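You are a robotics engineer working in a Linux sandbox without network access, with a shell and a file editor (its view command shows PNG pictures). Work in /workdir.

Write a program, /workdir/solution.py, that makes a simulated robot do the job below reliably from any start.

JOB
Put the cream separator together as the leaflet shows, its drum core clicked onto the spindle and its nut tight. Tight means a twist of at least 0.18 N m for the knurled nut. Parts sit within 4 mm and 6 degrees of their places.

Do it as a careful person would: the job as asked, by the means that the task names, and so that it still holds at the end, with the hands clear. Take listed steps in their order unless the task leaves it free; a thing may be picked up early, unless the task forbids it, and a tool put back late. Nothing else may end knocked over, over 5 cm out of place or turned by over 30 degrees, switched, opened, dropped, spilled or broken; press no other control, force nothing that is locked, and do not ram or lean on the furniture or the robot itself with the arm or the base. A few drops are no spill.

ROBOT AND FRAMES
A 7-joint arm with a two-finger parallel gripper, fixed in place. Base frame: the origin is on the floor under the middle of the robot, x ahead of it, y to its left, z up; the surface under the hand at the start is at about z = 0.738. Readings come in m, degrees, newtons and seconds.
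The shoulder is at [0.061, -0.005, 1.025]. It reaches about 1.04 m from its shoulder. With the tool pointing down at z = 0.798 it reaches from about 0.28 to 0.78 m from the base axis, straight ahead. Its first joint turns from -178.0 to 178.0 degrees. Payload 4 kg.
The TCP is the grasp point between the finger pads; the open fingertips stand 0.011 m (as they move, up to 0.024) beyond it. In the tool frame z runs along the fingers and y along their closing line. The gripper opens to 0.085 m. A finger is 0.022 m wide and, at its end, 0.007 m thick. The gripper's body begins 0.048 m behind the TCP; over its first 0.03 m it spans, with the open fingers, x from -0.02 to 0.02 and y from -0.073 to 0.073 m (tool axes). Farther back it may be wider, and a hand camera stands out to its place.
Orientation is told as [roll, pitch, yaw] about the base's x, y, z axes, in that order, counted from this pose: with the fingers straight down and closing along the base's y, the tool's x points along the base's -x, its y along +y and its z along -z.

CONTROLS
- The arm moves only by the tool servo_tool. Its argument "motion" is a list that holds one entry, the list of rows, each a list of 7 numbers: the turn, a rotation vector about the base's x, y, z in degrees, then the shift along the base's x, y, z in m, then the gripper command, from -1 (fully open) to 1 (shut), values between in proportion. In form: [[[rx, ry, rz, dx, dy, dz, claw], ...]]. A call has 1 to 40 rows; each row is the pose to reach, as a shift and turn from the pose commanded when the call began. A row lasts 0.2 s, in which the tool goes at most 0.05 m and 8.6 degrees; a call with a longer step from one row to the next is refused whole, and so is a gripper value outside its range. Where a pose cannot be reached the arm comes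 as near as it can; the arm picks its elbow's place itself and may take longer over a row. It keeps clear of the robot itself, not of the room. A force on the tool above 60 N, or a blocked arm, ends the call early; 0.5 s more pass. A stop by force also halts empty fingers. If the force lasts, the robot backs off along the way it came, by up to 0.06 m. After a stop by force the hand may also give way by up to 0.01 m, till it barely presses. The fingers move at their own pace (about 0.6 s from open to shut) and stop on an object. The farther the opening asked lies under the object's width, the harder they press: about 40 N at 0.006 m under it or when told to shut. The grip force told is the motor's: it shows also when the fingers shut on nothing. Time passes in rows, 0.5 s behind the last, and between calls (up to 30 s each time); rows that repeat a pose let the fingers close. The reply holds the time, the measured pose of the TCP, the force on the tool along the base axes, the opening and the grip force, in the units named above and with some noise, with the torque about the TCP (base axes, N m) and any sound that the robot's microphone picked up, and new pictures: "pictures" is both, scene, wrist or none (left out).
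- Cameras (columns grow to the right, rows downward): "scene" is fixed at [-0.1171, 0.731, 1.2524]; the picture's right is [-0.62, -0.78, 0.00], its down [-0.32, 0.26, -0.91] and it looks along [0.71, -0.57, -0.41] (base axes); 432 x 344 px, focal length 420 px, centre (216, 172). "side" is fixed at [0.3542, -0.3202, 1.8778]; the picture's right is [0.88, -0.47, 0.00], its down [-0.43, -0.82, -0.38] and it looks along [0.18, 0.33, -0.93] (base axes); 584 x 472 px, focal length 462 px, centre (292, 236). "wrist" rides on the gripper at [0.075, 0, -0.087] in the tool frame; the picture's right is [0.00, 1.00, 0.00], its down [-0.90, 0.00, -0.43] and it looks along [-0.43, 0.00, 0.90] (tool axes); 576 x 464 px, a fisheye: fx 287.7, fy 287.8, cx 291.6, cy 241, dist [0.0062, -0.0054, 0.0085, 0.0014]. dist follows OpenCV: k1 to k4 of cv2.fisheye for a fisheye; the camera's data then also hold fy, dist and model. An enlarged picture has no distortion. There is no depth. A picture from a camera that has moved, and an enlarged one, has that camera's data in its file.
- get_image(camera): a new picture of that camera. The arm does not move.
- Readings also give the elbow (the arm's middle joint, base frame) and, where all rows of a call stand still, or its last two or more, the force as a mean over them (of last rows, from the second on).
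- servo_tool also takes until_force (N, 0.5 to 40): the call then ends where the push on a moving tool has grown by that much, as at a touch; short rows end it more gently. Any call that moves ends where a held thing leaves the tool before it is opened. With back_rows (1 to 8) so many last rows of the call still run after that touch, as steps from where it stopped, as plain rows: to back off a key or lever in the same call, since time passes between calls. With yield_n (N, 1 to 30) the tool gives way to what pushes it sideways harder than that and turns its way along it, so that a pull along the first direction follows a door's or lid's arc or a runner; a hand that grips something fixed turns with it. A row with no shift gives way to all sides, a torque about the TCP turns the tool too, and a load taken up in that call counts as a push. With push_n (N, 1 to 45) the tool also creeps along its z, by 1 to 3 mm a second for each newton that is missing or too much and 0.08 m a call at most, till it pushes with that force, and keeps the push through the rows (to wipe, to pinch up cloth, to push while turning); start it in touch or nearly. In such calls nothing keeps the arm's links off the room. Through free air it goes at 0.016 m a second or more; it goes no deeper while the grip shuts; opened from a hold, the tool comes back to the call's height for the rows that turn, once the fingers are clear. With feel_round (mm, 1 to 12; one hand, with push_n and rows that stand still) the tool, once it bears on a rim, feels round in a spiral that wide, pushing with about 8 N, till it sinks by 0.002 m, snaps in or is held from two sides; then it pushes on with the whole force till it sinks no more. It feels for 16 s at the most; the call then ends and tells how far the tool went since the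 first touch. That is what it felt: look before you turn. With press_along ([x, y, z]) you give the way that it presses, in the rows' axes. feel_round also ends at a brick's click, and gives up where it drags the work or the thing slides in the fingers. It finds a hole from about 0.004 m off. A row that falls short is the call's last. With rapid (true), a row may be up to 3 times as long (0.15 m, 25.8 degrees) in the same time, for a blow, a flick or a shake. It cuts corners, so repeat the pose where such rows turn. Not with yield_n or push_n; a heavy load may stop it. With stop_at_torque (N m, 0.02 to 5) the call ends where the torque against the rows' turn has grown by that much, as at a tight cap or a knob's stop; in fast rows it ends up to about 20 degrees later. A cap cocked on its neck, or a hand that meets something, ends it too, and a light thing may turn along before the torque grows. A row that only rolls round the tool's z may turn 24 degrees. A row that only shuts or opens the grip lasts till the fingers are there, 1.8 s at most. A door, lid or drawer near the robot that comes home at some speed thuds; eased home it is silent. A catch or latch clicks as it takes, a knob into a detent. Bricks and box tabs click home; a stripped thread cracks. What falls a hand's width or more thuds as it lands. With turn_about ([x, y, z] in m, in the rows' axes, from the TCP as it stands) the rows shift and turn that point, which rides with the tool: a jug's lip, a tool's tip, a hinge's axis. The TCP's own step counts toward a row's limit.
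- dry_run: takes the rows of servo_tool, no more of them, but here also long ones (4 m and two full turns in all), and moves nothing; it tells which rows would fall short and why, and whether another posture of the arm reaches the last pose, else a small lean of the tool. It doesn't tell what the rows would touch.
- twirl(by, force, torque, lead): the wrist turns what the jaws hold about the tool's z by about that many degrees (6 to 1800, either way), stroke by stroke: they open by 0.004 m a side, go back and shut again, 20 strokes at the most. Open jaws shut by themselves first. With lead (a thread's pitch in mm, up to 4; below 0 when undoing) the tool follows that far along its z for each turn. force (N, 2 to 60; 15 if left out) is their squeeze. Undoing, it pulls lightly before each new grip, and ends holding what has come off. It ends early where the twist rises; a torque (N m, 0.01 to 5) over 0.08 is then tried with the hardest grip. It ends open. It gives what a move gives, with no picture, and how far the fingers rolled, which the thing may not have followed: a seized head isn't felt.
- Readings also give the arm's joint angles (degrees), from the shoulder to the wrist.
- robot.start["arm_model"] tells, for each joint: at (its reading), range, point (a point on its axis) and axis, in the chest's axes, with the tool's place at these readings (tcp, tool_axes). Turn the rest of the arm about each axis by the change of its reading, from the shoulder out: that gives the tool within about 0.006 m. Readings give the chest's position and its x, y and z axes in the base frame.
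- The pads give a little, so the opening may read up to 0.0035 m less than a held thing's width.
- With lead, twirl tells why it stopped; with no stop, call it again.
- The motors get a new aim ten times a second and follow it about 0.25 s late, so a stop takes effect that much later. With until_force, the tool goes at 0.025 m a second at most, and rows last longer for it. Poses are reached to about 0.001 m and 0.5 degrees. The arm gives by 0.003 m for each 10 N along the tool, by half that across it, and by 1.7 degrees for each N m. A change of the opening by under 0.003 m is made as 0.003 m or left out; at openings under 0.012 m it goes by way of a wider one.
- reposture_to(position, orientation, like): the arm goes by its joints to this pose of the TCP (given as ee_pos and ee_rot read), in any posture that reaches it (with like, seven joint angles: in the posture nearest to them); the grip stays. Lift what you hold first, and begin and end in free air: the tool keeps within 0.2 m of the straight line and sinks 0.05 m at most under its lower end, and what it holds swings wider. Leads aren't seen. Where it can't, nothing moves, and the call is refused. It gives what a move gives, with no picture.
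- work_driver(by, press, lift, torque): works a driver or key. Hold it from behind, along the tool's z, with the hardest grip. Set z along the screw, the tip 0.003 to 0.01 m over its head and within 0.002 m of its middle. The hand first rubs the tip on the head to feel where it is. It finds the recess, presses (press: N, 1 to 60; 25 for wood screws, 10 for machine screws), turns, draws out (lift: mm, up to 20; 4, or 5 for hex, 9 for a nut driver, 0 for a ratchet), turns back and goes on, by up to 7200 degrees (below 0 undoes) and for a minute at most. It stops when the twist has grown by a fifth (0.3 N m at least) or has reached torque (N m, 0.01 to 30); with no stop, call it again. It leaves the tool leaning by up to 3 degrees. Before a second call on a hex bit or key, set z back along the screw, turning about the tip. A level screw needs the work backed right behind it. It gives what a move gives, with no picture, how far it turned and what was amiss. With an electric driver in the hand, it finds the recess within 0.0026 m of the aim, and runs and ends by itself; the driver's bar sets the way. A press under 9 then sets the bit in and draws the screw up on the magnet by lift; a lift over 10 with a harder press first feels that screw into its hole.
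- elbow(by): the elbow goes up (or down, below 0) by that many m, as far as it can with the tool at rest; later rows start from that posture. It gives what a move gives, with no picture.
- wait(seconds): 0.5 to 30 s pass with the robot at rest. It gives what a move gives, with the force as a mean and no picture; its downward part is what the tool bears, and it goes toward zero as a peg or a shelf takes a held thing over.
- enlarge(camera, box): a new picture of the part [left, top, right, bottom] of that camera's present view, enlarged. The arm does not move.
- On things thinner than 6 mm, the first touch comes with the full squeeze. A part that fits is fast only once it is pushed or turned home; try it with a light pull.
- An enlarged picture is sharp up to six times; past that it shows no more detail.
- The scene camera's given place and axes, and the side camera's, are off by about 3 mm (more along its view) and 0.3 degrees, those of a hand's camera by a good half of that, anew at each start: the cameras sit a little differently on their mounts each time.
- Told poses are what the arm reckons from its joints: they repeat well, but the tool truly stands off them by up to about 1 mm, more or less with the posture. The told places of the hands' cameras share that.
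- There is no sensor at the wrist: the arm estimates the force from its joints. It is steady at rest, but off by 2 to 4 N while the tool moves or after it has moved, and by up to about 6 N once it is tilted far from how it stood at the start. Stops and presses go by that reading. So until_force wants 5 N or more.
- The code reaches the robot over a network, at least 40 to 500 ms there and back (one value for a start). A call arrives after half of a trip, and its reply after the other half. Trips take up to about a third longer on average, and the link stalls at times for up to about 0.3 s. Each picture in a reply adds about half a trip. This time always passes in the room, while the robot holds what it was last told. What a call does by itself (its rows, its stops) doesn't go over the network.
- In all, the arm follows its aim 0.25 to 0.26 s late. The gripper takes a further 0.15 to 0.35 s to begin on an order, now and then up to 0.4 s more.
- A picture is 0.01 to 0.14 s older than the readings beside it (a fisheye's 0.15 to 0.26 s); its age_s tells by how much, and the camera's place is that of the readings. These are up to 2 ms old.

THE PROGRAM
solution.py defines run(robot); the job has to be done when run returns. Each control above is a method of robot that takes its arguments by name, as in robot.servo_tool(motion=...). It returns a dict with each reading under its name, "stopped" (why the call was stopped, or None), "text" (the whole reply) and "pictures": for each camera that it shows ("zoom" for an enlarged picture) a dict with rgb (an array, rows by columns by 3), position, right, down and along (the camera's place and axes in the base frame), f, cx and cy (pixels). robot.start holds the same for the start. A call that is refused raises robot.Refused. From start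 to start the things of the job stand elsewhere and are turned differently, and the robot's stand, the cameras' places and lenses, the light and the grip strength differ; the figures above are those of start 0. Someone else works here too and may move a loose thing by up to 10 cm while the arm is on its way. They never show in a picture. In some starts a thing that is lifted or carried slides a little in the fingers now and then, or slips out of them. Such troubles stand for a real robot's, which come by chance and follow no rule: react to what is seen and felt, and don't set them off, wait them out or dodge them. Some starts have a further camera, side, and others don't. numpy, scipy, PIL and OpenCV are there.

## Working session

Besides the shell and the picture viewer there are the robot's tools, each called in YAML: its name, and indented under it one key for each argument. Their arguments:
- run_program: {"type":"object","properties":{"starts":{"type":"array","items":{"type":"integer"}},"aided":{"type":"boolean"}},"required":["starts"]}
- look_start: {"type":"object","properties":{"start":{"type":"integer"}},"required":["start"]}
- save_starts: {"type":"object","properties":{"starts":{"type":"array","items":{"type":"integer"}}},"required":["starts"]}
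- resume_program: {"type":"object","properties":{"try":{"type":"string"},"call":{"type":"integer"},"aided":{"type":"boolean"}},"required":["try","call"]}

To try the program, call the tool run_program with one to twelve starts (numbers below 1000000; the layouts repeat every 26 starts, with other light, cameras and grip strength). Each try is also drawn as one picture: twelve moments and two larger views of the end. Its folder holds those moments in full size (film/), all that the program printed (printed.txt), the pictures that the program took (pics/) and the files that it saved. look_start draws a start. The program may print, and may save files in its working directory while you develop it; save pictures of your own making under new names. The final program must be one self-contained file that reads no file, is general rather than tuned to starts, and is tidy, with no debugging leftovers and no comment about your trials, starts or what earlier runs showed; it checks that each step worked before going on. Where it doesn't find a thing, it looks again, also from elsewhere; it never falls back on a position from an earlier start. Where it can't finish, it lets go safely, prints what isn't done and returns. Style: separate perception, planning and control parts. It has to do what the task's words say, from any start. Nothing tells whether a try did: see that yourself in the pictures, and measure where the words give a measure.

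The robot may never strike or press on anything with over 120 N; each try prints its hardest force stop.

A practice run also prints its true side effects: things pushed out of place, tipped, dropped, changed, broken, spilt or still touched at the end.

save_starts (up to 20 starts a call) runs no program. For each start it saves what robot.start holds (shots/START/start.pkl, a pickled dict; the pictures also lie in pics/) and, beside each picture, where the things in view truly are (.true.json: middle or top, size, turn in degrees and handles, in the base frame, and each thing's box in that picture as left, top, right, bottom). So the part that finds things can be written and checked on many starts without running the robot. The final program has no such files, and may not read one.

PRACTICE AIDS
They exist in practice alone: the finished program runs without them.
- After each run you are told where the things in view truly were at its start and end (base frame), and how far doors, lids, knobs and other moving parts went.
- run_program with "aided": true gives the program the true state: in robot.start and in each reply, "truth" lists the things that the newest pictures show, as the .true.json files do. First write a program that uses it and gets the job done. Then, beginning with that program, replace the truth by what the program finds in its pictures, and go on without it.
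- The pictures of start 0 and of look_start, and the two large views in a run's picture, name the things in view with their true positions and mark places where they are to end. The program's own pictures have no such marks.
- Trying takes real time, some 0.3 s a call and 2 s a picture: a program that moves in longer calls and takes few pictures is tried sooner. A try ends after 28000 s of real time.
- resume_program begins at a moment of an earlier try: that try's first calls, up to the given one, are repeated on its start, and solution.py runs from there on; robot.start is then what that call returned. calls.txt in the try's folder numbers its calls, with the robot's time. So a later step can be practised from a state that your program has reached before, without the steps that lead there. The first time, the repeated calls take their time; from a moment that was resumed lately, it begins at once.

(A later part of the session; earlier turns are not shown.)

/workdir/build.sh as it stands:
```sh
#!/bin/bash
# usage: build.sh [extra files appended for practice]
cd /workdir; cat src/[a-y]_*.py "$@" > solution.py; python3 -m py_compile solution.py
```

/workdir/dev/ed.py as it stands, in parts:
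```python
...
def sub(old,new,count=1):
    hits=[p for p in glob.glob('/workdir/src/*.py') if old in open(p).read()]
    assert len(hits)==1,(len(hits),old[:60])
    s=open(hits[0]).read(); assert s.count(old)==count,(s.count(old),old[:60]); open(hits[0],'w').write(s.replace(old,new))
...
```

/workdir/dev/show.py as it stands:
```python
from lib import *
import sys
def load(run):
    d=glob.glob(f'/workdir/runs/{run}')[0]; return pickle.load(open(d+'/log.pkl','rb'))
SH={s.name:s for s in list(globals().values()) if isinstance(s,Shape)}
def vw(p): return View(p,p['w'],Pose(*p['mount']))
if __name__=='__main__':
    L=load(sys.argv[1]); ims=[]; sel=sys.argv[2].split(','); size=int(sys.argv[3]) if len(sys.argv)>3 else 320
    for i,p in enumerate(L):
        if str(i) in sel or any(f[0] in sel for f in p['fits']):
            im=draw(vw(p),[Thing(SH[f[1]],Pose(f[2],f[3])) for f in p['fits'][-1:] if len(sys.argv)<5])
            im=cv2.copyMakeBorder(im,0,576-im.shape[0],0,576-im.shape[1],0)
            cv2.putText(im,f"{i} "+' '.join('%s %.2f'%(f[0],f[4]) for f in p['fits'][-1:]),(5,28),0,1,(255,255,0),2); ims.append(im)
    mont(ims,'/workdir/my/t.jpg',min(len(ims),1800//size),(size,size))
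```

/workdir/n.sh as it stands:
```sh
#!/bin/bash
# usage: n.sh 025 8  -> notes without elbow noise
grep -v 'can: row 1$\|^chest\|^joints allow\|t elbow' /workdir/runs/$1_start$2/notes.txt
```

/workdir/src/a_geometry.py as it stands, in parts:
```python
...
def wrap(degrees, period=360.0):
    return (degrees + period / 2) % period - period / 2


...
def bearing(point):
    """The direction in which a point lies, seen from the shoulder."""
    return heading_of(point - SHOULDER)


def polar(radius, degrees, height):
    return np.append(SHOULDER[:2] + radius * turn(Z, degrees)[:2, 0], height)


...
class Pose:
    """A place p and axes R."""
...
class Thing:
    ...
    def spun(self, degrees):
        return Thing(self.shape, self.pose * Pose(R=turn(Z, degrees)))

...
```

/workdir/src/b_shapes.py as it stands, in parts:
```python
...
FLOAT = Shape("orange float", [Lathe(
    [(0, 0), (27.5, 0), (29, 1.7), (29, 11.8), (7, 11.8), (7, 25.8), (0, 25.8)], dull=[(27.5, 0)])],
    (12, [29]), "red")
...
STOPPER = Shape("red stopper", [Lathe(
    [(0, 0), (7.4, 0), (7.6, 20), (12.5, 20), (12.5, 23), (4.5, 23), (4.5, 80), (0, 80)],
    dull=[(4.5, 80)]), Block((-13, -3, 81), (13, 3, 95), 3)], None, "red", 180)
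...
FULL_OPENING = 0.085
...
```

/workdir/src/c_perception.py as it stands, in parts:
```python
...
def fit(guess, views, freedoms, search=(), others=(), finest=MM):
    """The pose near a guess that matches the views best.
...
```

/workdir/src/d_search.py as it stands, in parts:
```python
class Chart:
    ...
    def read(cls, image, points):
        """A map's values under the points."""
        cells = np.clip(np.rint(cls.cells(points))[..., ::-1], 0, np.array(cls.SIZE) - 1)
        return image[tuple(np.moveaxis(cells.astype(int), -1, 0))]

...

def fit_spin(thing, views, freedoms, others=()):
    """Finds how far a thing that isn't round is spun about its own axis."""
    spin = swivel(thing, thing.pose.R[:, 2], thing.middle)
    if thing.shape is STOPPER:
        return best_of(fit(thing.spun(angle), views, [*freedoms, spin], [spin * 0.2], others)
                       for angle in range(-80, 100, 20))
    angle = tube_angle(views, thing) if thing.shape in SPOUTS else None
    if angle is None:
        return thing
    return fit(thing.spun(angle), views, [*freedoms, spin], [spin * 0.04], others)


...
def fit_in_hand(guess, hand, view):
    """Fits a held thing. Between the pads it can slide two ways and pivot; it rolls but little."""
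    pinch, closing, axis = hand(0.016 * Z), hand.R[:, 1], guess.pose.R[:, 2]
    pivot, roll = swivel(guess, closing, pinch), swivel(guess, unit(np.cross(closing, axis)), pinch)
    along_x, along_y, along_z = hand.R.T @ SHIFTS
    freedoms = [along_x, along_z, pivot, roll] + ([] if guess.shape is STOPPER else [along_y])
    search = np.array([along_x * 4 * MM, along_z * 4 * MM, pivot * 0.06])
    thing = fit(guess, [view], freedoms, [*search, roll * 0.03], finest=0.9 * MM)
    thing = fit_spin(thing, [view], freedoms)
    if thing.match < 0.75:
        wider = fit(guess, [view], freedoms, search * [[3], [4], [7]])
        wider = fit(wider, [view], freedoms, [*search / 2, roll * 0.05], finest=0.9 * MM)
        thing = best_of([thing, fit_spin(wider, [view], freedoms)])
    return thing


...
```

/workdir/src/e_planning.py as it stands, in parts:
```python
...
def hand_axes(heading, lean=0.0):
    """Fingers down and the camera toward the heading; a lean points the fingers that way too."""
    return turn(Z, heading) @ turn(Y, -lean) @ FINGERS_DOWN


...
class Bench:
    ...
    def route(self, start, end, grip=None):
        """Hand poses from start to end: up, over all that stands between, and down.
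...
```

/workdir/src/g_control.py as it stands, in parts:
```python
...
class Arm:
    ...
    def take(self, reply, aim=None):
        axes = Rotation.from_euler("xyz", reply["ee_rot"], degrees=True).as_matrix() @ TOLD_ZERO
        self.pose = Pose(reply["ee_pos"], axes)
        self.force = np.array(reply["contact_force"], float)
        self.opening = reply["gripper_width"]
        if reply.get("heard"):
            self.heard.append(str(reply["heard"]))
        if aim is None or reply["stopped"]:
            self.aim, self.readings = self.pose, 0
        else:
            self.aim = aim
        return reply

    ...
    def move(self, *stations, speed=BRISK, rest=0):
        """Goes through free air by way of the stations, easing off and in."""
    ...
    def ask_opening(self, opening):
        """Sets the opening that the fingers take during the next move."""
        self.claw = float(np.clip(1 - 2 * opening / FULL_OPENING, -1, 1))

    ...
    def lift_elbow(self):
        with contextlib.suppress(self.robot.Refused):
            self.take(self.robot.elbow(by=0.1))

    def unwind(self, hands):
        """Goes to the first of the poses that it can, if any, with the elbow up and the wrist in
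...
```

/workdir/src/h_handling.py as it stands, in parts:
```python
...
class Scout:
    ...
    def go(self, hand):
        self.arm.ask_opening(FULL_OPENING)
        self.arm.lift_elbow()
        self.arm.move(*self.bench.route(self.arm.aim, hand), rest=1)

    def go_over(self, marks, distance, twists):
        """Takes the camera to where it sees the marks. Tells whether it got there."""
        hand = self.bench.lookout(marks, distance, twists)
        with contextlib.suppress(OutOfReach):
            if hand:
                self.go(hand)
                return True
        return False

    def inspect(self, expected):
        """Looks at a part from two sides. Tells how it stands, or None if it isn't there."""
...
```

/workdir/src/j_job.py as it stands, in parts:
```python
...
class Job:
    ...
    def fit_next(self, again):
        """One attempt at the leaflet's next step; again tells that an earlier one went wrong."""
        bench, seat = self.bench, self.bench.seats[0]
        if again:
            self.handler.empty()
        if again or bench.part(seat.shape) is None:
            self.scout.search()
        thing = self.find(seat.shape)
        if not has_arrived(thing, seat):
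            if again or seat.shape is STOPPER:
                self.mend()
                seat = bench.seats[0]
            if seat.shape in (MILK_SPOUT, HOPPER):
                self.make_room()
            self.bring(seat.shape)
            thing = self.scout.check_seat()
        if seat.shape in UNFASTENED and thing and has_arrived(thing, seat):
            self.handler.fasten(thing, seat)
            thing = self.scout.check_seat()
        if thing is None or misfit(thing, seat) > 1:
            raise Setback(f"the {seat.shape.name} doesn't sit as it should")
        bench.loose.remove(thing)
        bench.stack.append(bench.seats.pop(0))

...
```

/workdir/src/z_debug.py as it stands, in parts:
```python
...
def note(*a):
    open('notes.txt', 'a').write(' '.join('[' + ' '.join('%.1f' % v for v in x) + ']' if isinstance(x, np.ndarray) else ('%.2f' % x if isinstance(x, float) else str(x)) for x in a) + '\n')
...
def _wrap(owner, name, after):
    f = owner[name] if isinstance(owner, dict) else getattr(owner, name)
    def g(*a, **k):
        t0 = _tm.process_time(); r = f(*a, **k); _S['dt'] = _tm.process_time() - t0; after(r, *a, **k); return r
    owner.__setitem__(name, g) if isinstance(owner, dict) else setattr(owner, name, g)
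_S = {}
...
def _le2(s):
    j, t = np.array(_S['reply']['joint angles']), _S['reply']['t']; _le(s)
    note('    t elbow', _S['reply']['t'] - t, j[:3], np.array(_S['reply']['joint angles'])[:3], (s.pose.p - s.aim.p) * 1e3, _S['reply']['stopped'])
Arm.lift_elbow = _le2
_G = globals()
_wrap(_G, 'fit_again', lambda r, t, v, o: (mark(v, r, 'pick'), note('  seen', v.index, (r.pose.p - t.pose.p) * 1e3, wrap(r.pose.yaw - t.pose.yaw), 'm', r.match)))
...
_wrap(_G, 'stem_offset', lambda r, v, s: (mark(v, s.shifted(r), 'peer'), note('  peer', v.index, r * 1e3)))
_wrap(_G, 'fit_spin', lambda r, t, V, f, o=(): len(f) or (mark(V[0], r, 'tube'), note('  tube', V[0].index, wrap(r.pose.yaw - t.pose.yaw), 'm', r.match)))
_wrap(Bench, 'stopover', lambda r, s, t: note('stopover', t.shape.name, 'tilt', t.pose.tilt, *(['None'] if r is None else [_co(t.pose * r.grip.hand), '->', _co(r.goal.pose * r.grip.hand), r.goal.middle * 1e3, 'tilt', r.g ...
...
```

```bash
cd /workdir/dev && cat ed.py cont.py && sed -n 273,292p ../runs/044_start38/notes.txt | cut -c1-120
```

```text
import glob
def sub(old,new,count=1):
    hits=[p for p in glob.glob('/workdir/src/*.py') if old in open(p).read()]
    assert len(hits)==1,(len(hits),old[:60])
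    s=open(hits[0]).read(); assert s.count(old)==count,(s.count(old),old[:60]); open(hits[0],'w').write(s.replace(old,new))
def span(start,end,new):
    hits=[p for p in glob.glob('/workdir/src/[a-y]*.py') if start in open(p).read()]
    assert len(hits)==1,(len(hits),start)
    s=open(hits[0]).read(); assert s.count(start)==1,start; a=s.index(start); b=s.index(end,a+1) if end else len(s); open(hits[0],'w').write(s[:a]+new+s[b:])
# usage: cont.py 036_start31 FILLED STEPS [fallx fally]  -> practice build that goes on from a resumed moment
from show import *
import os
L=load(sys.argv[1]); lab=[f for p in L for f in p['fits'] if f[0]=='label'][-1]; m=L[-1]['mount']
fall=[float(v)/1e3 for v in sys.argv[4:6]]+[0] if len(sys.argv)>4 else lab[2].tolist()
open('/workdir/my/cont.py','w').write(f'''

def run(robot):
    robot.start['pictures'] = robot.get_image(camera='wrist')['pictures']
    job = Job.__new__(Job); arm = job.arm = Arm(robot); eye = Eye(arm)
    eye.mount = Pose({m[0].tolist()}, np.array({m[1].tolist()}))
    bench = job.bench = Bench(Thing(HOUSING, Pose({lab[2].tolist()}, np.array({lab[3].tolist()}))))
    job.handler, job.scout = Handler(arm, eye, bench), Scout(arm, eye, bench)
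    for _ in range({sys.argv[2]}): bench.stack.append(bench.seats.pop(0))
    bench.last_fall = np.array({fall})
    try:
        for _ in range({sys.argv[3]}):
            if bench.seats: persist(job.fit_next)
        print('steps done')
    except Setback: print('gave up')
    except Exception:
        import traceback; note(traceback.format_exc()); raise
    finally: _pk.dump(LOG, open('log.pkl', 'wb'))
MOST_SETBACKS = 3
''')
os.system('cd /workdir; ./build.sh src/z_debug.py my/cont.py')
plan orange float n 10 r0.55 tw-34 lean38 -> r0.63 tw-11 lean38 aside [-19.3 -5.4 0.0] cost 4.22 cpu 0.66
    t 711.80 n 17  p [284.5 491.2 809.8] err [-0.2 -0.5 -0.6] F [-1.5 -1.5 0.8] w 24.6  
  seen 81 [-0.3 -0.9 0.0] 0.00 m 0.90
    t 713.60 n 5  p [303.7 496.5 810.8] err [0.0 0.3 0.4] F [-1.8 0.0 0.2] w 24.6  
    t 716.60 n 12 feel p [303.3 496.2 776.4] err [-0.4 0.0 -0.5] F [-1.3 -0.4 0.8] w 24.6  
    t 717.80 n 1  p [303.3 496.3 776.7] err [-0.4 0.1 -0.2] F [-1.2 -0.3 1.1] w 14.0  
    t 720.20 n 9  p [284.2 490.5 798.1] err [-0.2 -0.3 -0.8] F [-2.0 -1.3 0.3] w 14.0  
    t 728.60 n 18  p [411.0 525.1 1017.2] err [0.3 0.1 -0.5] F [-0.9 0.6 -0.6] w 14.0  
  held 82 [0.3 -0.4 0.1] [-0.0 0.1 -0.0] m 1.00
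    t 730.60 n 6  p [411.1 525.2 1000.5] err [0.3 0.6 -0.1] F [-0.5 -1.1 1.0] w 14.0  
    t 734.40 n 16 feel p [410.0 524.9 954.8] err [-0.8 0.3 2.0] F [0.2 1.0 3.8] w 14.0  
    t 735.20 n 1  p [409.9 524.9 954.8] err [-0.9 0.3 0.0] F [-0.2 0.4 1.2] w 14.0  
    t 736.40 n 1  p [409.9 524.9 954.7] err [-0.9 0.3 -0.1] F [-0.3 0.2 0.5] w 24.6  
    t 738.60 n 8  p [410.8 524.7 1004.5] err [0.0 0.1 -0.3] F [-2.2 -0.3 0.1] w 24.6  
    t elbow 0.90 [46.8 26.3 -20.5] [46.8 26.3 -20.5] [0.0 0.0 0.0] None
    t 742.20 n 10  p [329.1 520.7 1018.7] err [-0.0 -0.8 0.3] F [-0.1 0.1 0.0] w 85.0  
    t elbow 1.00 [74.2 31.2 -8.5] [74.2 31.2 -8.6] [0.0 0.0 0.0] None
  SHORT [14.4 84.5 -133.0 79.9 -89.3 -104.7 175.3]  row 16 (row 16: joint 7 at its end (1 is at the shoulder); short by 
    t 747.80 n 19  p [425.8 458.7 1018.2] err [-15.1 12.3 -0.2] F [-1.1 -0.5 0.2] w 85.0  
  insp orange float 83 [-0.9 0.1 0.9] tilt 0.35 yaw 0.00 m 0.98 cpu 0.11
```

```bash
cd /workdir/dev && cat > _e.py <<'E'
from ed import *
sub('''        self.opening = reply["gripper_width"]
''','''        self.opening = reply["gripper_width"]
        self.wrist_bend = reply["joint angles"][5]
''')
sub('''        self.arm.ask_opening(FULL_OPENING)
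        self.arm.lift_elbow()
        self.arm.move(*self.bench.route(self.arm.aim, hand), rest=1)
''','''        self.arm.ask_opening(FULL_OPENING)
        if self.arm.wrist_bend < 0:
            self.right_wrist()
        self.arm.lift_elbow()
        self.arm.move(*self.bench.route(self.arm.aim, hand), rest=1)

    def right_wrist(self):
        """Turns over a wrist that bends backward, high up and where it is nearly straight."""
        toward = bearing(self.bench.housing.middle)
        hand = Pose(polar(0.55, toward, self.bench.table + 0.4), hand_axes(toward, 50))
        with contextlib.suppress(OutOfReach):
            self.arm.move(*self.bench.route(self.arm.aim, hand))
        self.arm.unwind([hand])
''')
sub('''def fit_spin(thing, views, freedoms, others=()):''','''def fit_spin(thing, views, freedoms, others=(), most=180):''')
sub('''    if angle is None:
        return thing
    return fit(thing.spun(angle)''','''    if angle is None or abs(wrap(angle)) > most:
        return thing
    return fit(thing.spun(angle)''')
sub('''    thing = fit_spin(thing, [view], freedoms)
''','''    thing = fit_spin(thing, [view], freedoms, most=25)
''')
sub('''fit_spin(wider, [view], freedoms)])''','''fit_spin(wider, [view], freedoms, most=25)])''')
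sub('''            if again or seat.shape is STOPPER:''','''            if again or seat.shape in (FLOAT, STOPPER):''')
E
python3 _e.py; cd ..; grep -n ' 73[6-9]\.\| 74[0-9]\.' runs/044_start38/calls.txt
python3 - <<'E'
s=open('/workdir/src/z_debug.py').read()
s=s.replace("j[:3], np.array(_S['reply']['joint angles'])[:3], (s.pose.p - s.aim.p) * 1e3, _S['reply']['stopped'])","j[:3], np.array(_S['reply']['joint angles']), _S['reply']['stopped'])")
s=s.replace("_G = globals()","_wrap(Arm, 'unwind', lambda r, s, h: note('unwind', bool(r), np.array(_S['reply']['joint angles'])))\n_G = globals()")
open('/workdir/src/z_debug.py','w').write(s)
E
cd dev; python3 cont.py 044_start38 9 2
```

```text
315:315 736.4 s servo_tool
316:316 738.6 s servo_tool
317:317 739.5 s elbow
318:318 742.2 s servo_tool
319:319 742.3 s enlarge
320:320 743.2 s elbow
321:321 747.8 s servo_tool
322:322 747.9 s enlarge
323:323 749.8 s servo_tool
```

resume_program:
  try: "044_start38"
  call: 321

```text
start 38: the program crashed; ended at 822 s after 36 calls; force stops 0; side effects: sep bowl is still touched; picture: runs/045_start38/film.png
truly, at the start (base frame, m): cone disc middle [0.454, 0.318, 0.752], turned -53.0 degrees; cone disc middle [0.52, 0.405, 0.752], turned -26.0 degrees; cone disc middle [0.611, 0.22, 0.752], turned 2.0 degrees; drum hood middle [0.27, 0.394, 0.771], turned -21.0 degrees; milk spout middle [0.089, 0.478, 0.753], turned 159.0 degrees; cream spout middle [0.742, 0.408, 0.753], turned -23.0 degrees; float chamber middle [0.249, 0.65, 0.773], turned -34.0 degrees; orange float middle [0.311, 0.5, 0.75], turned -40.0 degrees; milk hopper middle [0.087, 0.737, 0.776], turned -30.0 degrees; red stopper middle [0.551, 0.275, 0.786], turned 77.0 degrees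; drum core middle [0.572, 0.489, 0.783], turned -28.0 degrees; knurled nut middle [0.795, 0.22, 0.743], turned -97.0 degrees
truly, at the end (base frame, m): cone disc middle [0.417, 0.531, 0.851], turned -38.0 degrees; cone disc middle [0.417, 0.531, 0.863], turned -13.0 degrees; drum hood middle [0.417, 0.531, 0.858], turned -21.0 degrees; milk spout middle [0.39, 0.546, 0.842], turned 150.0 degrees; cream spout middle [0.444, 0.515, 0.868], turned -30.0 degrees; float chamber middle [0.417, 0.531, 0.914], turned -94.0 degrees; orange float middle [0.416, 0.531, 0.928], turned -25.0 degrees; milk hopper middle [0.42, 0.533, 1.027], turned -33.0 degrees; red stopper middle [0.551, 0.275, 0.786], turned 77.0 degrees; drum core middle [0.416, 0.531, 0.862], turned -13.0 degrees; wiring chart middle [0.676, 0.66, 0.859], turned 150.0 degrees
Traceback (most recent call last):
  File "solution.py", line 2240, in run
    if bench.seats: persist(job.fit_next)
                    ~~~~~~~^^^^^^^^^^^^^^
  File "solution.py", line 2056, in persist
    return step(attempt > 0)
  File "solution.py", line 2138, in fit_next
    self.bring(seat.shape)
    ~~~~~~~~~~^^^^^^^^^^^^
  File "solution.py", line 2100, in bring
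    if not any(self.shift(self.find(shape), self.bench.toward_seat) for _ in range(4)):
           ~~~^^^^^^^^^^^^^^^^^^^^^^^^^^^^^^^^^^^^^^^^^^^^^^^^^^^^^^^^^^^^^^^^^^^^^^^^
  File "solution.py", line 2100, in <genexpr>
    if not any(self.shift(self.find(shape), self.bench.toward_seat) for _ in range(4)):
               ~~~~~~~~~~^^^^^^^^^^^^^^^^^^^^^^^^^^^^^^^^^^^^^^^^^^
  File "solution.py", line 2080, in shift
    placed = self.handler.carry(thing, planner)
  File "solution.py", line 1820, in carry
    self.put(plan.goal)
    ~~~~~~~~^^^^^^^^^^^
  File "solution.py", line 1796, in put
    self.look_at_load()
    ~~~~~~~~~~~~~~~~~^^
  File "solution.py", line 1755, in look_at_load
    load = fit_in_hand(load, hand, self.eye.close(load.points, 25))
  File "solution.py", line 2191, in g
    t0 = _tm.process_time(); r = f(*a, **k); _S['dt'] = _tm.process_time() - t0; after(r, *a, **k); return r
                                 ~^^^^^^^^^
  File "solution.py", line 991, in fit_in_hand
    thing = fit_spin(thing, [view], freedoms, most=25)
  File "solution.py", line 2191, in g
    t0 = _tm.process_time(); r = f(*a, **k); _S['dt'] = _tm.process_time() - t0; after(r, *a, **k); return r
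                                                                                 ~~~~~^^^^^^^^^^^^
TypeError: <lambda>() got an unexpected keyword argument 'most'
```

```bash
cd /workdir && sed -i 's/lambda r, t, V, f, o=(): len(f)/lambda r, t, V, f, o=(), **k: len(f)/' src/z_debug.py && head -12 runs/045_start38/notes.txt | cut -c1-200; grep -c SHORT runs/045_start38/notes.txt; ./build.sh src/z_debug.py
```

```text
    t 750.60 n 10  p [366.0 457.1 1137.3] err [-0.6 0.5 0.4] F [-2.1 0.3 1.3] w 85.0  
unwind True [54.8 2.4 -1.1 108.0 -0.4 19.4 0.6]
    t elbow 0.90 [54.8 2.4 -1.1] [54.8 2.4 -1.1 108.0 -0.4 19.4 0.6] None
    t 764.50 n 12  p [328.8 522.2 1018.3] err [-0.3 0.7 -0.1] F [-0.4 -0.7 -0.4] w 85.0  
    t elbow 1.10 [91.8 31.8 20.4] [91.8 31.7 20.4 80.5 26.0 58.8 -81.1] None
    t 770.10 n 19  p [440.8 446.3 1018.4] err [-0.1 -0.1 -0.0] F [-1.2 0.8 0.5] w 85.0  
  insp orange float 0 [-0.6 -0.0 0.4] tilt 0.30 yaw -0.00 m 0.97 cpu 0.10
    t elbow 1.30 [14.3 34.9 -32.0] [17.7 33.7 -25.8 79.1 -21.0 57.9 77.7] None
    t 774.50 n 12  p [239.5 311.4 1045.8] err [0.1 -0.7 -1.1] F [-1.6 -0.3 -0.4] w 85.0  
unwind True [32.2 -9.1 -22.6 119.6 -8.3 43.9 9.5]
    t 776.40 n 2  p [239.6 311.6 1047.1] err [0.2 -0.5 0.2] F [-1.7 -0.2 -0.3] w 85.0  
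    t 778.70 n 8  p [343.0 222.0 1046.8] err [-0.2 -0.2 -0.1] F [-1.1 0.8 1.5] w 85.0  
0
```

run_program:
  starts: [34,41,42,43,45,46,47,48,49,50,51,70]

```text
start 34: the program ran to its end; ended at 1062 s after 480 calls; force stops 0; side effects: none; picture: runs/046_start34/film.png
truly, at the start (base frame, m): cone disc middle [0.549, -0.187, 0.75], turned -171.0 degrees; cone disc middle [0.54, -0.311, 0.75], turned 91.0 degrees; cone disc middle [0.593, -0.403, 0.75], turned 7.0 degrees; drum hood middle [0.53, -0.095, 0.769], turned -81.0 degrees; milk spout middle [0.484, 0.159, 0.751], turned 103.0 degrees; cream spout middle [0.769, -0.442, 0.751], turned 11.0 degrees; float chamber middle [0.668, 0.099, 0.771], turned -94.0 degrees; orange float middle [0.495, -0.003, 0.748], turned 110.0 degrees; milk hopper middle [0.637, 0.304, 0.774], turned -80.0 degrees; red stopper middle [0.619, -0.128, 0.784], turned 100.0 degrees; drum core middle [0.759, -0.158, 0.781], turned -33.0 degrees; knurled nut middle [0.566, -0.578, 0.741], turned 57.0 degrees
truly, at the end (base frame, m): cone disc middle [0.68, -0.061, 0.861], turned -157.0 degrees; cone disc middle [0.68, -0.062, 0.849], turned 111.0 degrees; cone disc middle [0.68, -0.061, 0.837], turned 31.0 degrees; drum hood middle [0.68, -0.061, 0.855], turned -72.0 degrees; milk spout middle [0.676, -0.03, 0.84], turned 99.0 degrees; cream spout middle [0.687, -0.093, 0.866], turned -80.0 degrees; float chamber middle [0.681, -0.062, 0.912], turned -175.0 degrees; orange float middle [0.68, -0.061, 0.926], turned 91.0 degrees; milk hopper middle [0.68, -0.061, 0.981], turned -100.0 degrees; red stopper middle [0.681, -0.062, 0.995], turned 99.0 degrees; drum core middle [0.68, -0.061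, 0.859], turned 22.0 degrees
truly, parts that move: cherry stoner lever turns from 0 (shut) to 74 (open) degrees: -0 at the start, -0 to -0 on the way, -0 at the end
Setback: stopped in row 1: the held thing left the tool; the commanded pose is now the measured one.
Setback: stopped in row 10: the held thing left the tool; the commanded pose is now the measured one.
Setback: the orange float isn't where it was.
The cream separator is put together.

start 41: the program ran to its end; ended at 942 s after 379 calls; force stops 0; side effects: none; picture: runs/046_start41/film.png
truly, at the start (base frame, m): cone disc middle [0.36, 0.4, 0.758], turned -126.0 degrees; cone disc middle [0.517, 0.24, 0.758], turned -36.0 degrees; cone disc middle [0.717, 0.16, 0.758], turned 126.0 degrees; drum hood middle [0.429, 0.305, 0.778], turned -137.0 degrees; milk spout middle [0.187, 0.477, 0.759], turned -36.0 degrees; cream spout middle [0.806, 0.294, 0.759], turned -35.0 degrees; float chamber middle [0.365, 0.561, 0.779], turned -24.0 degrees; orange float middle [0.579, 0.315, 0.756], turned 113.0 degrees; milk hopper middle [0.228, 0.695, 0.782], turned -37.0 degrees; red stopper middle [0.775, 0.039, 0.792], turned -10.0 degrees; drum core middle [0.643, 0.422, 0.79], turned -28.0 degrees; knurled nut middle [0.609, 0.12, 0.749], turned -11.0 degrees
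truly, at the end (base frame, m): cone disc middle [0.505, 0.475, 0.846], turned -146.0 degrees; cone disc middle [0.505, 0.475, 0.858], turned -26.0 degrees; cone disc middle [0.505, 0.474, 0.87], turned 151.0 degrees; drum hood middle [0.505, 0.475, 0.864], turned -142.0 degrees; milk spout middle [0.478, 0.491, 0.848], turned 146.0 degrees; cream spout middle [0.53, 0.456, 0.874], turned -35.0 degrees; float chamber middle [0.505, 0.474, 0.92], turned -119.0 degrees; orange float middle [0.505, 0.475, 0.935], turned 123.0 degrees; milk hopper middle [0.505, 0.475, 0.989], turned -54.0 degrees; red stopper middle [0.505, 0.475, 1.003], turned -35.0 degrees; drum core middle [0.505, 0.474, 0.868], turned 12.0 degrees; knurled nut middle [0.505, 0.474, 0.905], turned -1.0 degrees
Setback: the drum core isn't where it was.
The cream separator is put together.

start 42: the program ran to its end; ended at 901 s after 412 calls; force stops 0; side effects: none; picture: runs/046_start42/film.png
truly, at the start (base frame, m): cone disc middle [0.504, 0.133, 0.755], turned -36.0 degrees; cone disc middle [0.582, 0.072, 0.755], turned -54.0 degrees; cone disc middle [0.746, 0.055, 0.755], turned 143.0 degrees; drum hood middle [0.407, 0.219, 0.775], turned -35.0 degrees; milk spout middle [0.269, 0.372, 0.756], turned 138.0 degrees; cream spout middle [0.837, 0.174, 0.756], turned -37.0 degrees; float chamber middle [0.43, 0.495, 0.776], turned -39.0 degrees; orange float middle [0.446, 0.31, 0.753], turned -27.0 degrees; milk hopper middle [0.277, 0.598, 0.779], turned -34.0 degrees; red stopper middle [0.671, 0.024, 0.789], turned -58.0 degrees; drum core middle [0.675, 0.27, 0.787], turned 112.0 degrees; knurled nut middle [0.934, 0.001, 0.746], turned 136.0 degrees
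truly, at the end (base frame, m): cone disc middle [0.551, 0.353, 0.854], turned -52.0 degrees; cone disc middle [0.55, 0.353, 0.842], turned -34.0 degrees; cone disc middle [0.55, 0.353, 0.866], turned -179.0 degrees; drum hood middle [0.551, 0.353, 0.861], turned -27.0 degrees; milk spout middle [0.525, 0.373, 0.845], turned 143.0 degrees; cream spout middle [0.576, 0.335, 0.871], turned -37.0 degrees; float chamber middle [0.551, 0.354, 0.917], turned -136.0 degrees; orange float middle [0.551, 0.353, 0.931], turned -4.0 degrees; milk hopper middle [0.551, 0.353, 0.986], turned -41.0 degrees; red stopper middle [0.551, 0.354, 1.0], turned -37.0 degrees; drum core middle [0.55, 0.353, 0.865], turned 104.0 degrees; knurled nut middle [0.55, 0.353, 0.901], turned 175.0 degrees
Setback: the cone disc isn't where it was.
Setback: stopped in row 9: the held thing left the tool; the commanded pose is now the measured one.
The cream separator is put together.

start 43: the program ran to its end; ended at 894 s after 397 calls; force stops 0; side effects: none; picture: runs/046_start43/film.png
truly, at the start (base frame, m): cone disc middle [0.591, -0.012, 0.76], turned -61.0 degrees; cone disc middle [0.612, -0.152, 0.76], turned 101.0 degrees; cone disc middle [0.744, -0.127, 0.76], turned 53.0 degrees; drum hood middle [0.643, 0.08, 0.779], turned 43.0 degrees; milk spout middle [0.285, 0.307, 0.761], turned 162.0 degrees; cream spout middle [0.882, -0.069, 0.761], turned -63.0 degrees; float chamber middle [0.556, 0.325, 0.781], turned -45.0 degrees; orange float middle [0.464, 0.114, 0.758], turned -118.0 degrees; milk hopper middle [0.427, 0.5, 0.784], turned -53.0 degrees; red stopper middle [0.816, -0.203, 0.794], turned -44.0 degrees; drum core middle [0.794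, 0.117, 0.791], turned 160.0 degrees; knurled nut middle [0.708, 0.025, 0.751], turned 7.0 degrees; separator leaflet middle [0.632, 0.574, 0.877], turned -52.0 degrees
truly, at the end (base frame, m): cone disc middle [0.634, 0.203, 0.859], turned -39.0 degrees; cone disc middle [0.633, 0.202, 0.847], turned 136.0 degrees; cone disc middle [0.635, 0.202, 0.871], turned 94.0 degrees; drum hood middle [0.634, 0.202, 0.865], turned 20.0 degrees; milk spout middle [0.614, 0.229, 0.85], turned 126.0 degrees; cream spout middle [0.652, 0.177, 0.876], turned -53.0 degrees; float chamber middle [0.634, 0.202, 0.922], turned -142.0 degrees; orange float middle [0.634, 0.202, 0.936], turned -111.0 degrees; milk hopper middle [0.633, 0.203, 0.991], turned -60.0 degrees; red stopper middle [0.634, 0.203, 1.005], turned -53.0 degrees; drum core middle [0.634, 0.202, 0.869], turned -148.0 degrees; knurled nut middle [0.634, 0.202, 0.906], turned -64.0 degrees
Setback: stopped in row 17: the held thing left the tool; the commanded pose is now the measured one.
The cream separator is put together.

start 45: the program ran to its end; ended at 984 s after 379 calls; force stops 0; side effects: none; picture: runs/046_start45/film.png
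truly, at the start (base frame, m): cone disc middle [0.494, 0.187, 0.762], turned -31.0 degrees; cone disc middle [0.56, 0.056, 0.762], turned 75.0 degrees; cone disc middle [0.804, -0.073, 0.762], turned 164.0 degrees; drum hood middle [0.373, 0.241, 0.781], turned 80.0 degrees; milk spout middle [0.264, 0.413, 0.763], turned 137.0 degrees; cream spout middle [0.812, 0.146, 0.763], turned -37.0 degrees; float chamber middle [0.405, 0.488, 0.783], turned -133.0 degrees; orange float middle [0.606, 0.224, 0.76], turned 74.0 degrees; milk hopper middle [0.117, 0.612, 0.786], turned 46.0 degrees; red stopper middle [0.712, 0.081, 0.796], turned 94.0 degrees; drum core middle [0.697, 0.278, 0.793], turned -47.0 degrees; knurled nut middle [0.669, -0.04, 0.753], turned -71.0 degrees
truly, at the end (base frame, m): cone disc middle [0.521, 0.348, 0.873], turned -11.0 degrees; cone disc middle [0.521, 0.348, 0.861], turned 107.0 degrees; cone disc middle [0.521, 0.347, 0.849], turned 179.0 degrees; drum hood middle [0.522, 0.348, 0.867], turned 67.0 degrees; milk spout middle [0.499, 0.369, 0.852], turned 137.0 degrees; cream spout middle [0.544, 0.324, 0.878], turned -48.0 degrees; float chamber middle [0.521, 0.348, 0.924], turned 168.0 degrees; orange float middle [0.521, 0.348, 0.938], turned 32.0 degrees; milk hopper middle [0.521, 0.348, 0.993], turned -1.0 degrees; red stopper middle [0.521, 0.348, 1.007], turned 137.0 degrees; drum core middle [0.521, 0.348, 0.871], turned 15.0 degrees; knurled nut middle [0.521, 0.348, 0.908], turned -54.0 degrees
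Setback: the cone disc isn't where it was.
The cream separator is put together.

start 46: the program ran to its end; ended at 943 s after 417 calls; force stops 0; side effects: none; picture: runs/046_start46/film.png
truly, at the start (base frame, m): cone disc middle [0.543, 0.207, 0.748], turned -121.0 degrees; cone disc middle [0.759, -0.049, 0.748], turned 15.0 degrees; cone disc middle [0.491, 0.107, 0.748], turned 73.0 degrees; drum hood middle [0.358, 0.185, 0.768], turned 82.0 degrees; milk spout middle [0.221, 0.392, 0.749], turned 140.0 degrees; cream spout middle [0.8, 0.127, 0.749], turned -38.0 degrees; float chamber middle [0.428, 0.459, 0.769], turned -42.0 degrees; orange float middle [0.395, 0.324, 0.746], turned -59.0 degrees; milk hopper middle [0.268, 0.613, 0.772], turned -44.0 degrees; red stopper middle [0.625, 0.177, 0.782], turned 46.0 degrees; drum core middle [0.669, 0.26, 0.78], turned 54.0 degrees; knurled nut middle [0.709, 0.027, 0.739], turned -102.0 degrees; wiring chart middle [0.802, 0.392, 0.855], turned 135.0 degrees
truly, at the end (base frame, m): cone disc middle [0.519, 0.333, 0.847], turned -31.0 degrees; cone disc middle [0.519, 0.332, 0.859], turned 44.0 degrees; cone disc middle [0.519, 0.333, 0.835], turned 90.0 degrees; drum hood middle [0.519, 0.333, 0.854], turned 83.0 degrees; milk spout middle [0.496, 0.355, 0.838], turned 137.0 degrees; cream spout middle [0.542, 0.311, 0.864], turned -44.0 degrees; float chamber middle [0.519, 0.332, 0.91], turned -136.0 degrees; orange float middle [0.519, 0.332, 0.924], turned 153.0 degrees; milk hopper middle [0.519, 0.333, 0.979], turned -47.0 degrees; red stopper middle [0.52, 0.333, 0.993], turned 137.0 degrees; drum core middle [0.519, 0.333, 0.858], turned 89.0 degrees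; knurled nut middle [0.519, 0.333, 0.894], turned -85.0 degrees
Setback: stopped in row 6: the held thing left the tool; the commanded pose is now the measured one.
Setback: stopped in row 6: the held thing left the tool; the commanded pose is now the measured one.
The cream separator is put together.

start 47: the program ran to its end; ended at 984 s after 394 calls; force stops 0; side effects: none; picture: runs/046_start47/film.png
truly, at the start (base frame, m): cone disc middle [0.479, 0.087, 0.749], turned -44.0 degrees; cone disc middle [0.711, -0.139, 0.749], turned 135.0 degrees; cone disc middle [0.605, -0.031, 0.749], turned -93.0 degrees; drum hood middle [0.398, 0.16, 0.769], turned 139.0 degrees; milk spout middle [0.206, 0.326, 0.75], turned 145.0 degrees; cream spout middle [0.801, 0.1, 0.75], turned -36.0 degrees; float chamber middle [0.397, 0.419, 0.77], turned -32.0 degrees; orange float middle [0.355, 0.26, 0.747], turned -50.0 degrees; milk hopper middle [0.255, 0.534, 0.773], turned -41.0 degrees; red stopper middle [0.668, 0.063, 0.783], turned 126.0 degrees; drum core middle [0.666, 0.213, 0.781], turned 170.0 degrees; knurled nut middle [0.559, 0.166, 0.74], turned -79.0 degrees
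truly, at the end (base frame, m): cone disc middle [0.5, 0.284, 0.848], turned -25.0 degrees; cone disc middle [0.5, 0.283, 0.86], turned -177.0 degrees; cone disc middle [0.5, 0.283, 0.836], turned -60.0 degrees; drum hood middle [0.5, 0.283, 0.855], turned 142.0 degrees; milk spout middle [0.475, 0.304, 0.839], turned 139.0 degrees; cream spout middle [0.523, 0.262, 0.865], turned -41.0 degrees; float chamber middle [0.5, 0.283, 0.911], turned -118.0 degrees; orange float middle [0.5, 0.283, 0.925], turned 29.0 degrees; milk hopper middle [0.5, 0.283, 0.98], turned -55.0 degrees; red stopper middle [0.501, 0.284, 0.994], turned 140.0 degrees; drum core middle [0.5, 0.283, 0.859], turned -126.0 degrees; knurled nut middle [0.5, 0.283, 0.895], turned -29.0 degrees
Setback: the drum hood isn't where it was.
The cream separator is put together.

start 48: the program ran to its end; ended at 879 s after 350 calls; force stops 0; side effects: none; picture: runs/046_start48/film.png
truly, at the start (base frame, m): cone disc middle [0.456, 0.158, 0.755], turned -112.0 degrees; cone disc middle [0.589, 0.256, 0.755], turned 138.0 degrees; cone disc middle [0.724, 0.008, 0.755], turned 14.0 degrees; drum hood middle [0.332, 0.187, 0.775], turned 42.0 degrees; milk spout middle [0.216, 0.331, 0.756], turned 146.0 degrees; cream spout middle [0.903, 0.102, 0.756], turned -50.0 degrees; float chamber middle [0.391, 0.452, 0.776], turned -26.0 degrees; orange float middle [0.384, 0.291, 0.753], turned -25.0 degrees; milk hopper middle [0.194, 0.558, 0.779], turned -35.0 degrees; red stopper middle [0.507, 0.216, 0.789], turned 95.0 degrees; drum core middle [0.697, 0.237, 0.787], turned -37.0 degrees; knurled nut middle [0.824, -0.122, 0.746], turned 159.0 degrees
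truly, at the end (base frame, m): cone disc middle [0.493, 0.326, 0.842], turned -85.0 degrees; cone disc middle [0.492, 0.326, 0.866], turned -151.0 degrees; cone disc middle [0.493, 0.325, 0.854], turned 56.0 degrees; drum hood middle [0.492, 0.325, 0.861], turned 54.0 degrees; milk spout middle [0.466, 0.342, 0.845], turned 146.0 degrees; cream spout middle [0.52, 0.308, 0.871], turned -34.0 degrees; float chamber middle [0.493, 0.325, 0.917], turned -120.0 degrees; orange float middle [0.493, 0.325, 0.931], turned 151.0 degrees; milk hopper middle [0.492, 0.325, 0.986], turned -52.0 degrees; red stopper middle [0.492, 0.326, 1.0], turned -33.0 degrees; drum core middle [0.492, 0.325, 0.865], turned 4.0 degrees; knurled nut middle [0.492, 0.325, 0.901], turned -141.0 degrees
The cream separator is put together.

start 49: the program ran to its end; ended at 812 s after 357 calls; force stops 0; side effects: none; picture: runs/046_start49/film.png
truly, at the start (base frame, m): cone disc middle [0.519, 0.099, 0.751], turned -54.0 degrees; cone disc middle [0.675, 0.019, 0.751], turned 137.0 degrees; cone disc middle [0.755, -0.084, 0.751], turned -44.0 degrees; drum hood middle [0.472, 0.199, 0.77], turned -40.0 degrees; milk spout middle [0.243, 0.365, 0.752], turned -47.0 degrees; cream spout middle [0.883, 0.06, 0.752], turned -79.0 degrees; float chamber middle [0.467, 0.45, 0.772], turned -50.0 degrees; orange float middle [0.39, 0.273, 0.749], turned -24.0 degrees; milk hopper middle [0.275, 0.587, 0.775], turned -47.0 degrees; red stopper middle [0.564, 0.178, 0.785], turned 64.0 degrees; drum core middle [0.657, 0.237, 0.782], turned -4.0 degrees; knurled nut middle [0.793, 0.209, 0.742], turned -155.0 degrees
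truly, at the end (base frame, m): cone disc middle [0.562, 0.32, 0.862], turned -36.0 degrees; cone disc middle [0.563, 0.32, 0.85], turned 171.0 degrees; cone disc middle [0.563, 0.319, 0.838], turned -11.0 degrees; drum hood middle [0.562, 0.319, 0.856], turned -41.0 degrees; milk spout middle [0.538, 0.34, 0.841], turned 141.0 degrees; cream spout middle [0.586, 0.298, 0.867], turned -42.0 degrees; float chamber middle [0.562, 0.32, 0.913], turned -137.0 degrees; orange float middle [0.563, 0.32, 0.927], turned -51.0 degrees; milk hopper middle [0.562, 0.321, 0.982], turned -75.0 degrees; red stopper middle [0.562, 0.321, 0.996], turned -44.0 degrees; drum core middle [0.562, 0.32, 0.86], turned 14.0 degrees; knurled nut middle [0.562, 0.32, 0.897], turned -123.0 degrees
The cream separator is put together.

start 50: the program ran to its end; ended at 859 s after 383 calls; force stops 0; side effects: none; picture: runs/046_start50/film.png
truly, at the start (base frame, m): cone disc middle [0.567, 0.063, 0.761], turned -64.0 degrees; cone disc middle [0.648, 0.127, 0.761], turned -56.0 degrees; cone disc middle [0.706, -0.058, 0.761], turned -79.0 degrees; drum hood middle [0.484, 0.147, 0.781], turned 42.0 degrees; milk spout middle [0.302, 0.345, 0.762], turned -42.0 degrees; cream spout middle [0.944, -0.02, 0.762], turned 1.0 degrees; float chamber middle [0.527, 0.4, 0.782], turned -52.0 degrees; orange float middle [0.452, 0.269, 0.759], turned -44.0 degrees; milk hopper middle [0.359, 0.536, 0.785], turned -43.0 degrees; red stopper middle [0.657, 0.021, 0.795], turned 147.0 degrees; drum core middle [0.759, 0.237, 0.793], turned -69.0 degrees; knurled nut middle [0.826, -0.119, 0.752], turned -132.0 degrees
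truly, at the end (base frame, m): cone disc middle [0.613, 0.277, 0.848], turned -32.0 degrees; cone disc middle [0.613, 0.277, 0.86], turned -40.0 degrees; cone disc middle [0.613, 0.277, 0.872], turned -47.0 degrees; drum hood middle [0.613, 0.277, 0.867], turned 58.0 degrees; milk spout middle [0.591, 0.3, 0.851], turned 137.0 degrees; cream spout middle [0.636, 0.255, 0.877], turned -48.0 degrees; float chamber middle [0.614, 0.278, 0.923], turned -128.0 degrees; orange float middle [0.615, 0.277, 0.937], turned -109.0 degrees; milk hopper middle [0.613, 0.277, 0.992], turned -60.0 degrees; red stopper middle [0.614, 0.278, 1.006], turned 137.0 degrees; drum core middle [0.613, 0.277, 0.871], turned -22.0 degrees; knurled nut middle [0.613, 0.277, 0.907], turned -98.0 degrees
Setback: stopped in row 6: the held thing left the tool; the commanded pose is now the measured one.
The cream separator is put together.

start 51: the program ran to its end; ended at 1004 s after 423 calls; force stops 0; side effects: none; picture: runs/046_start51/film.png
truly, at the start (base frame, m): cone disc middle [0.43, 0.123, 0.761], turned 4.0 degrees; cone disc middle [0.5, 0.047, 0.761], turned 52.0 degrees; cone disc middle [0.593, 0.003, 0.761], turned -79.0 degrees; drum hood middle [0.315, 0.206, 0.78], turned 72.0 degrees; milk spout middle [0.214, 0.362, 0.762], turned 143.0 degrees; cream spout middle [0.78, 0.113, 0.762], turned 122.0 degrees; float chamber middle [0.345, 0.456, 0.782], turned -129.0 degrees; orange float middle [0.53, 0.18, 0.759], turned 170.0 degrees; milk hopper middle [0.091, 0.571, 0.785], turned -33.0 degrees; red stopper middle [0.386, 0.263, 0.795], turned -55.0 degrees; drum core middle [0.626, 0.243, 0.792], turned 135.0 degrees; knurled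 nut middle [0.699, -0.006, 0.752], turned 64.0 degrees; wiring chart middle [0.754, 0.419, 0.868], turned 141.0 degrees; separator leaflet middle [0.415, 0.684, 0.878], turned -39.0 degrees
truly, at the end (base frame, m): cone disc middle [0.478, 0.332, 0.872], turned 1.0 degrees; cone disc middle [0.478, 0.332, 0.848], turned 88.0 degrees; cone disc middle [0.478, 0.332, 0.86], turned -45.0 degrees; drum hood middle [0.478, 0.331, 0.866], turned 63.0 degrees; milk spout middle [0.453, 0.354, 0.851], turned 140.0 degrees; cream spout middle [0.501, 0.312, 0.877], turned -40.0 degrees; float chamber middle [0.478, 0.331, 0.923], turned 159.0 degrees; orange float middle [0.479, 0.332, 0.937], turned -169.0 degrees; milk hopper middle [0.478, 0.332, 0.992], turned -70.0 degrees; red stopper middle [0.479, 0.333, 1.006], turned -38.0 degrees; drum core middle [0.478, 0.332, 0.87], turned 141.0 degrees; knurled nut middle [0.478, 0.332, 0.907], turned 87.0 degrees
Setback: the cone disc isn't where it was.
Setback: stopped in row 8: the held thing left the tool; the commanded pose is now the measured one.
The cream separator is put together.

start 70: the program ran to its end; ended at 1409 s after 592 calls; force stops 1, the hardest at 81 N; side effects: none; picture: runs/046_start70/film.png
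truly, at the start (base frame, m): cone disc middle [0.757, 0.207, 0.755], turned -68.0 degrees; cone disc middle [0.53, 0.16, 0.755], turned -162.0 degrees; cone disc middle [0.451, 0.093, 0.755], turned -134.0 degrees; drum hood middle [0.373, 0.17, 0.775], turned 148.0 degrees; milk spout middle [0.132, 0.34, 0.756], turned -67.0 degrees; cream spout middle [0.732, -0.093, 0.756], turned -47.0 degrees; float chamber middle [0.397, 0.467, 0.776], turned -36.0 degrees; orange float middle [0.334, 0.271, 0.753], turned -37.0 degrees; milk hopper middle [0.22, 0.573, 0.779], turned -45.0 degrees; red stopper middle [0.6, 0.429, 0.752], turned -39.0 degrees; drum core middle [0.615, 0.26, 0.787], turned 32.0 degrees; knurled nut middle [0.728, 0.075, 0.746], turned 75.0 degrees; separator leaflet middle [0.429, 0.682, 0.873], turned -41.0 degrees
truly, at the end (base frame, m): cone disc middle [0.482, 0.33, 0.866], turned 71.0 degrees; cone disc middle [0.482, 0.329, 0.854], turned -143.0 degrees; cone disc middle [0.482, 0.329, 0.842], turned -113.0 degrees; drum hood middle [0.482, 0.329, 0.861], turned 153.0 degrees; milk spout middle [0.457, 0.348, 0.845], turned 140.0 degrees; cream spout middle [0.506, 0.307, 0.871], turned -40.0 degrees; float chamber middle [0.481, 0.328, 0.917], turned -121.0 degrees; orange float middle [0.482, 0.328, 0.931], turned -76.0 degrees; milk hopper middle [0.481, 0.329, 0.986], turned -56.0 degrees; red stopper middle [0.482, 0.329, 1.0], turned 140.0 degrees; drum core middle [0.481, 0.329, 0.865], turned 52.0 degrees; knurled nut middle [0.481, 0.329, 0.901], turned 94.0 degrees
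Setback: stopped in row 15: the force on the tool passed its limit at 81 N (the readings are from after the st
Setback: stopped in row 36: the held thing left the tool; the commanded pose is now the measured one.
Setback: stopped in row 12: the held thing left the tool; the commanded pose is now the measured one.
Setback: stopped in row 6: the held thing left the tool; the commanded pose is now the measured one.
The cream separator is put together.
```

```bash
cd /workdir && for s in 34 41 42 43 45 46 47 48 49 50 51 70; do echo $s $(grep '^housing' runs/046_start$s/notes.txt | cut -d']' -f2 | cut -d' ' -f2) insp $(grep 'insp .* spout' runs/046_start$s/notes.txt | sed 's/.*yaw //; s/ m.*//') tube $(grep '  tube' runs/046_start$s/notes.txt | awk '{print $3}'); done; ./n.sh 046 70 | grep -n -B12 -A6 '81 N' | cut -c1-175 | head -40
```

```text
34 -171.00 insp -0.51 -0.29 0.12 tube -0.31 2.00 -0.30 1.99 -0.38 2.06 -0.59 2.20
41 -125.00 insp -0.90 0.11 tube 1.69 0.46 1.73 0.34 1.59 0.48
42 -127.00 insp -0.04 0.30 tube 0.90 0.92 0.77 0.57 0.31 0.68
43 -143.00 insp 3.00 0.03 tube -0.03 -0.56 -0.20 -0.45 -0.08 -0.48 -0.04 -0.49
45 -133.00 insp -0.17 0.36 tube -0.39 -4.31 -0.32 -4.38 -0.39 -4.28
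46 -134.00 insp 0.61 0.18 tube 0.54 -0.04 0.73 -0.27 0.62 -0.10
47 -131.00 insp 0.19 -0.26 tube 0.87 -0.79 0.64 -0.88 0.93 -0.95
48 -124.00 insp -0.12 -0.07 tube -0.08 0.99 -0.35 1.19 -0.07 0.94
49 -132.00 insp -0.22 -0.07 tube 2.97 0.30 2.89 0.32 3.04 0.29
50 -133.00 insp -0.42 0.08 tube -0.56 0.33 -0.89 -3.33 -0.94 -3.43
51 -129.00 insp 0.12 0.14 tube -1.70 -1.40 -1.73 -1.18 -1.61 -1.29
70 -130.00 insp 0.00 -0.63 -0.04 -0.04 tube 0.21 0.15 0.30 -0.54 0.47 -0.56 0.24 -0.51 0.21 -0.52
145-    t 387.80 n 5  p [482.2 328.7 939.6] err [0.3 -0.1 0.1] F [-1.0 0.0 2.1] w 47.9  
146-    t 389.80 n 6 feel p [482.3 328.5 924.2] err [0.4 -0.3 -0.3] F [-1.6 -0.9 0.1] w 47.9  
147-  twirl t 455.90 920.00 6 [482.0 328.6 921.7] None 
148-  twirl t 483.30 143.00 3 [481.6 328.6 921.2] the twist at the wrist rose to the torque asked for 
149-    t 485.50 n 7  p [481.7 328.6 962.0] err [0.1 -0.0 0.8] F [-1.2 -0.6 -2.7] w 49.8  
150-    t 491.20 n 17  p [398.1 346.7 979.9] err [-0.2 0.2 -0.7] F [-0.6 -1.4 -1.7] w 85.1  
151-    t 497.30 n 19  p [479.3 243.1 980.5] err [0.5 -0.1 -0.1] F [-0.9 -0.3 0.5] w 85.1  
152-  insp knurled nut 47 [0.1 0.1 -2.2] tilt 0.26 yaw -0.00 m 0.97 cpu 0.08
153-plan float chamber n 9 r0.55 tw48 lean0 -> r0.54 tw-7 lean0 aside [-39.5 21.6 0.0] cost 5.33 cpu 0.97
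154-plan orange float n 10 r0.39 tw30 lean0 -> r0.53 tw-3 lean0 aside [0.0 0.0 0.0] cost 0.06 cpu 0.19
155-stopover red stopper tilt 93.17 r0.72 tw11 lean30 -> r0.44 tw-117 lean30 [504.3 119.1 750.6] tilt 93.17 w 32.00 cost 58.22 cpu 5.79
156-stopover red stopper tilt 93.17 r0.72 tw11 lean30 -> r0.44 tw-117 lean30 [504.3 119.1 750.6] tilt 93.17 w 32.00 cost 58.22 cpu 5.83
157:    t 514.30 n 19  p [627.0 457.8 995.5] err [5.2 5.1 183.1] F [-3.3 -0.9 0.9] w 44.1 stopped in row 15: the force on the tool passed its limit at 81 N (the read 
158:!! Setback: stopped in row 15: the force on the tool passed its limit at 81 N (the readings are from after the stop); the commanded pose is now the measured one.
159-    t 516.40 n 7  p [627.2 457.5 1025.4] err [0.0 -0.1 -0.1] F [-2.3 -1.5 -2.3] w 46.7  
160-    t 521.80 n 15  p [378.5 350.5 985.0] err [0.7 -0.4 0.5] F [0.1 -1.3 -0.6] w 85.1  
161-    t 527.90 n 19  p [478.0 222.2 984.1] err [-0.0 -0.1 -0.4] F [-1.5 0.7 0.0] w 85.1  
162-  insp milk spout 49 [-0.1 -0.0 -1.5] tilt 0.96 yaw 0.00 m 0.23 cpu 1.17
163-    t 534.80 n 11  p [360.3 264.2 1049.9] err [-0.1 0.1 0.2] F [-2.2 -1.1 -1.1] w 85.1  
164-unwind True [20.1 -2.8 -19.6 114.0 -2.5 43.7 3.2]
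```

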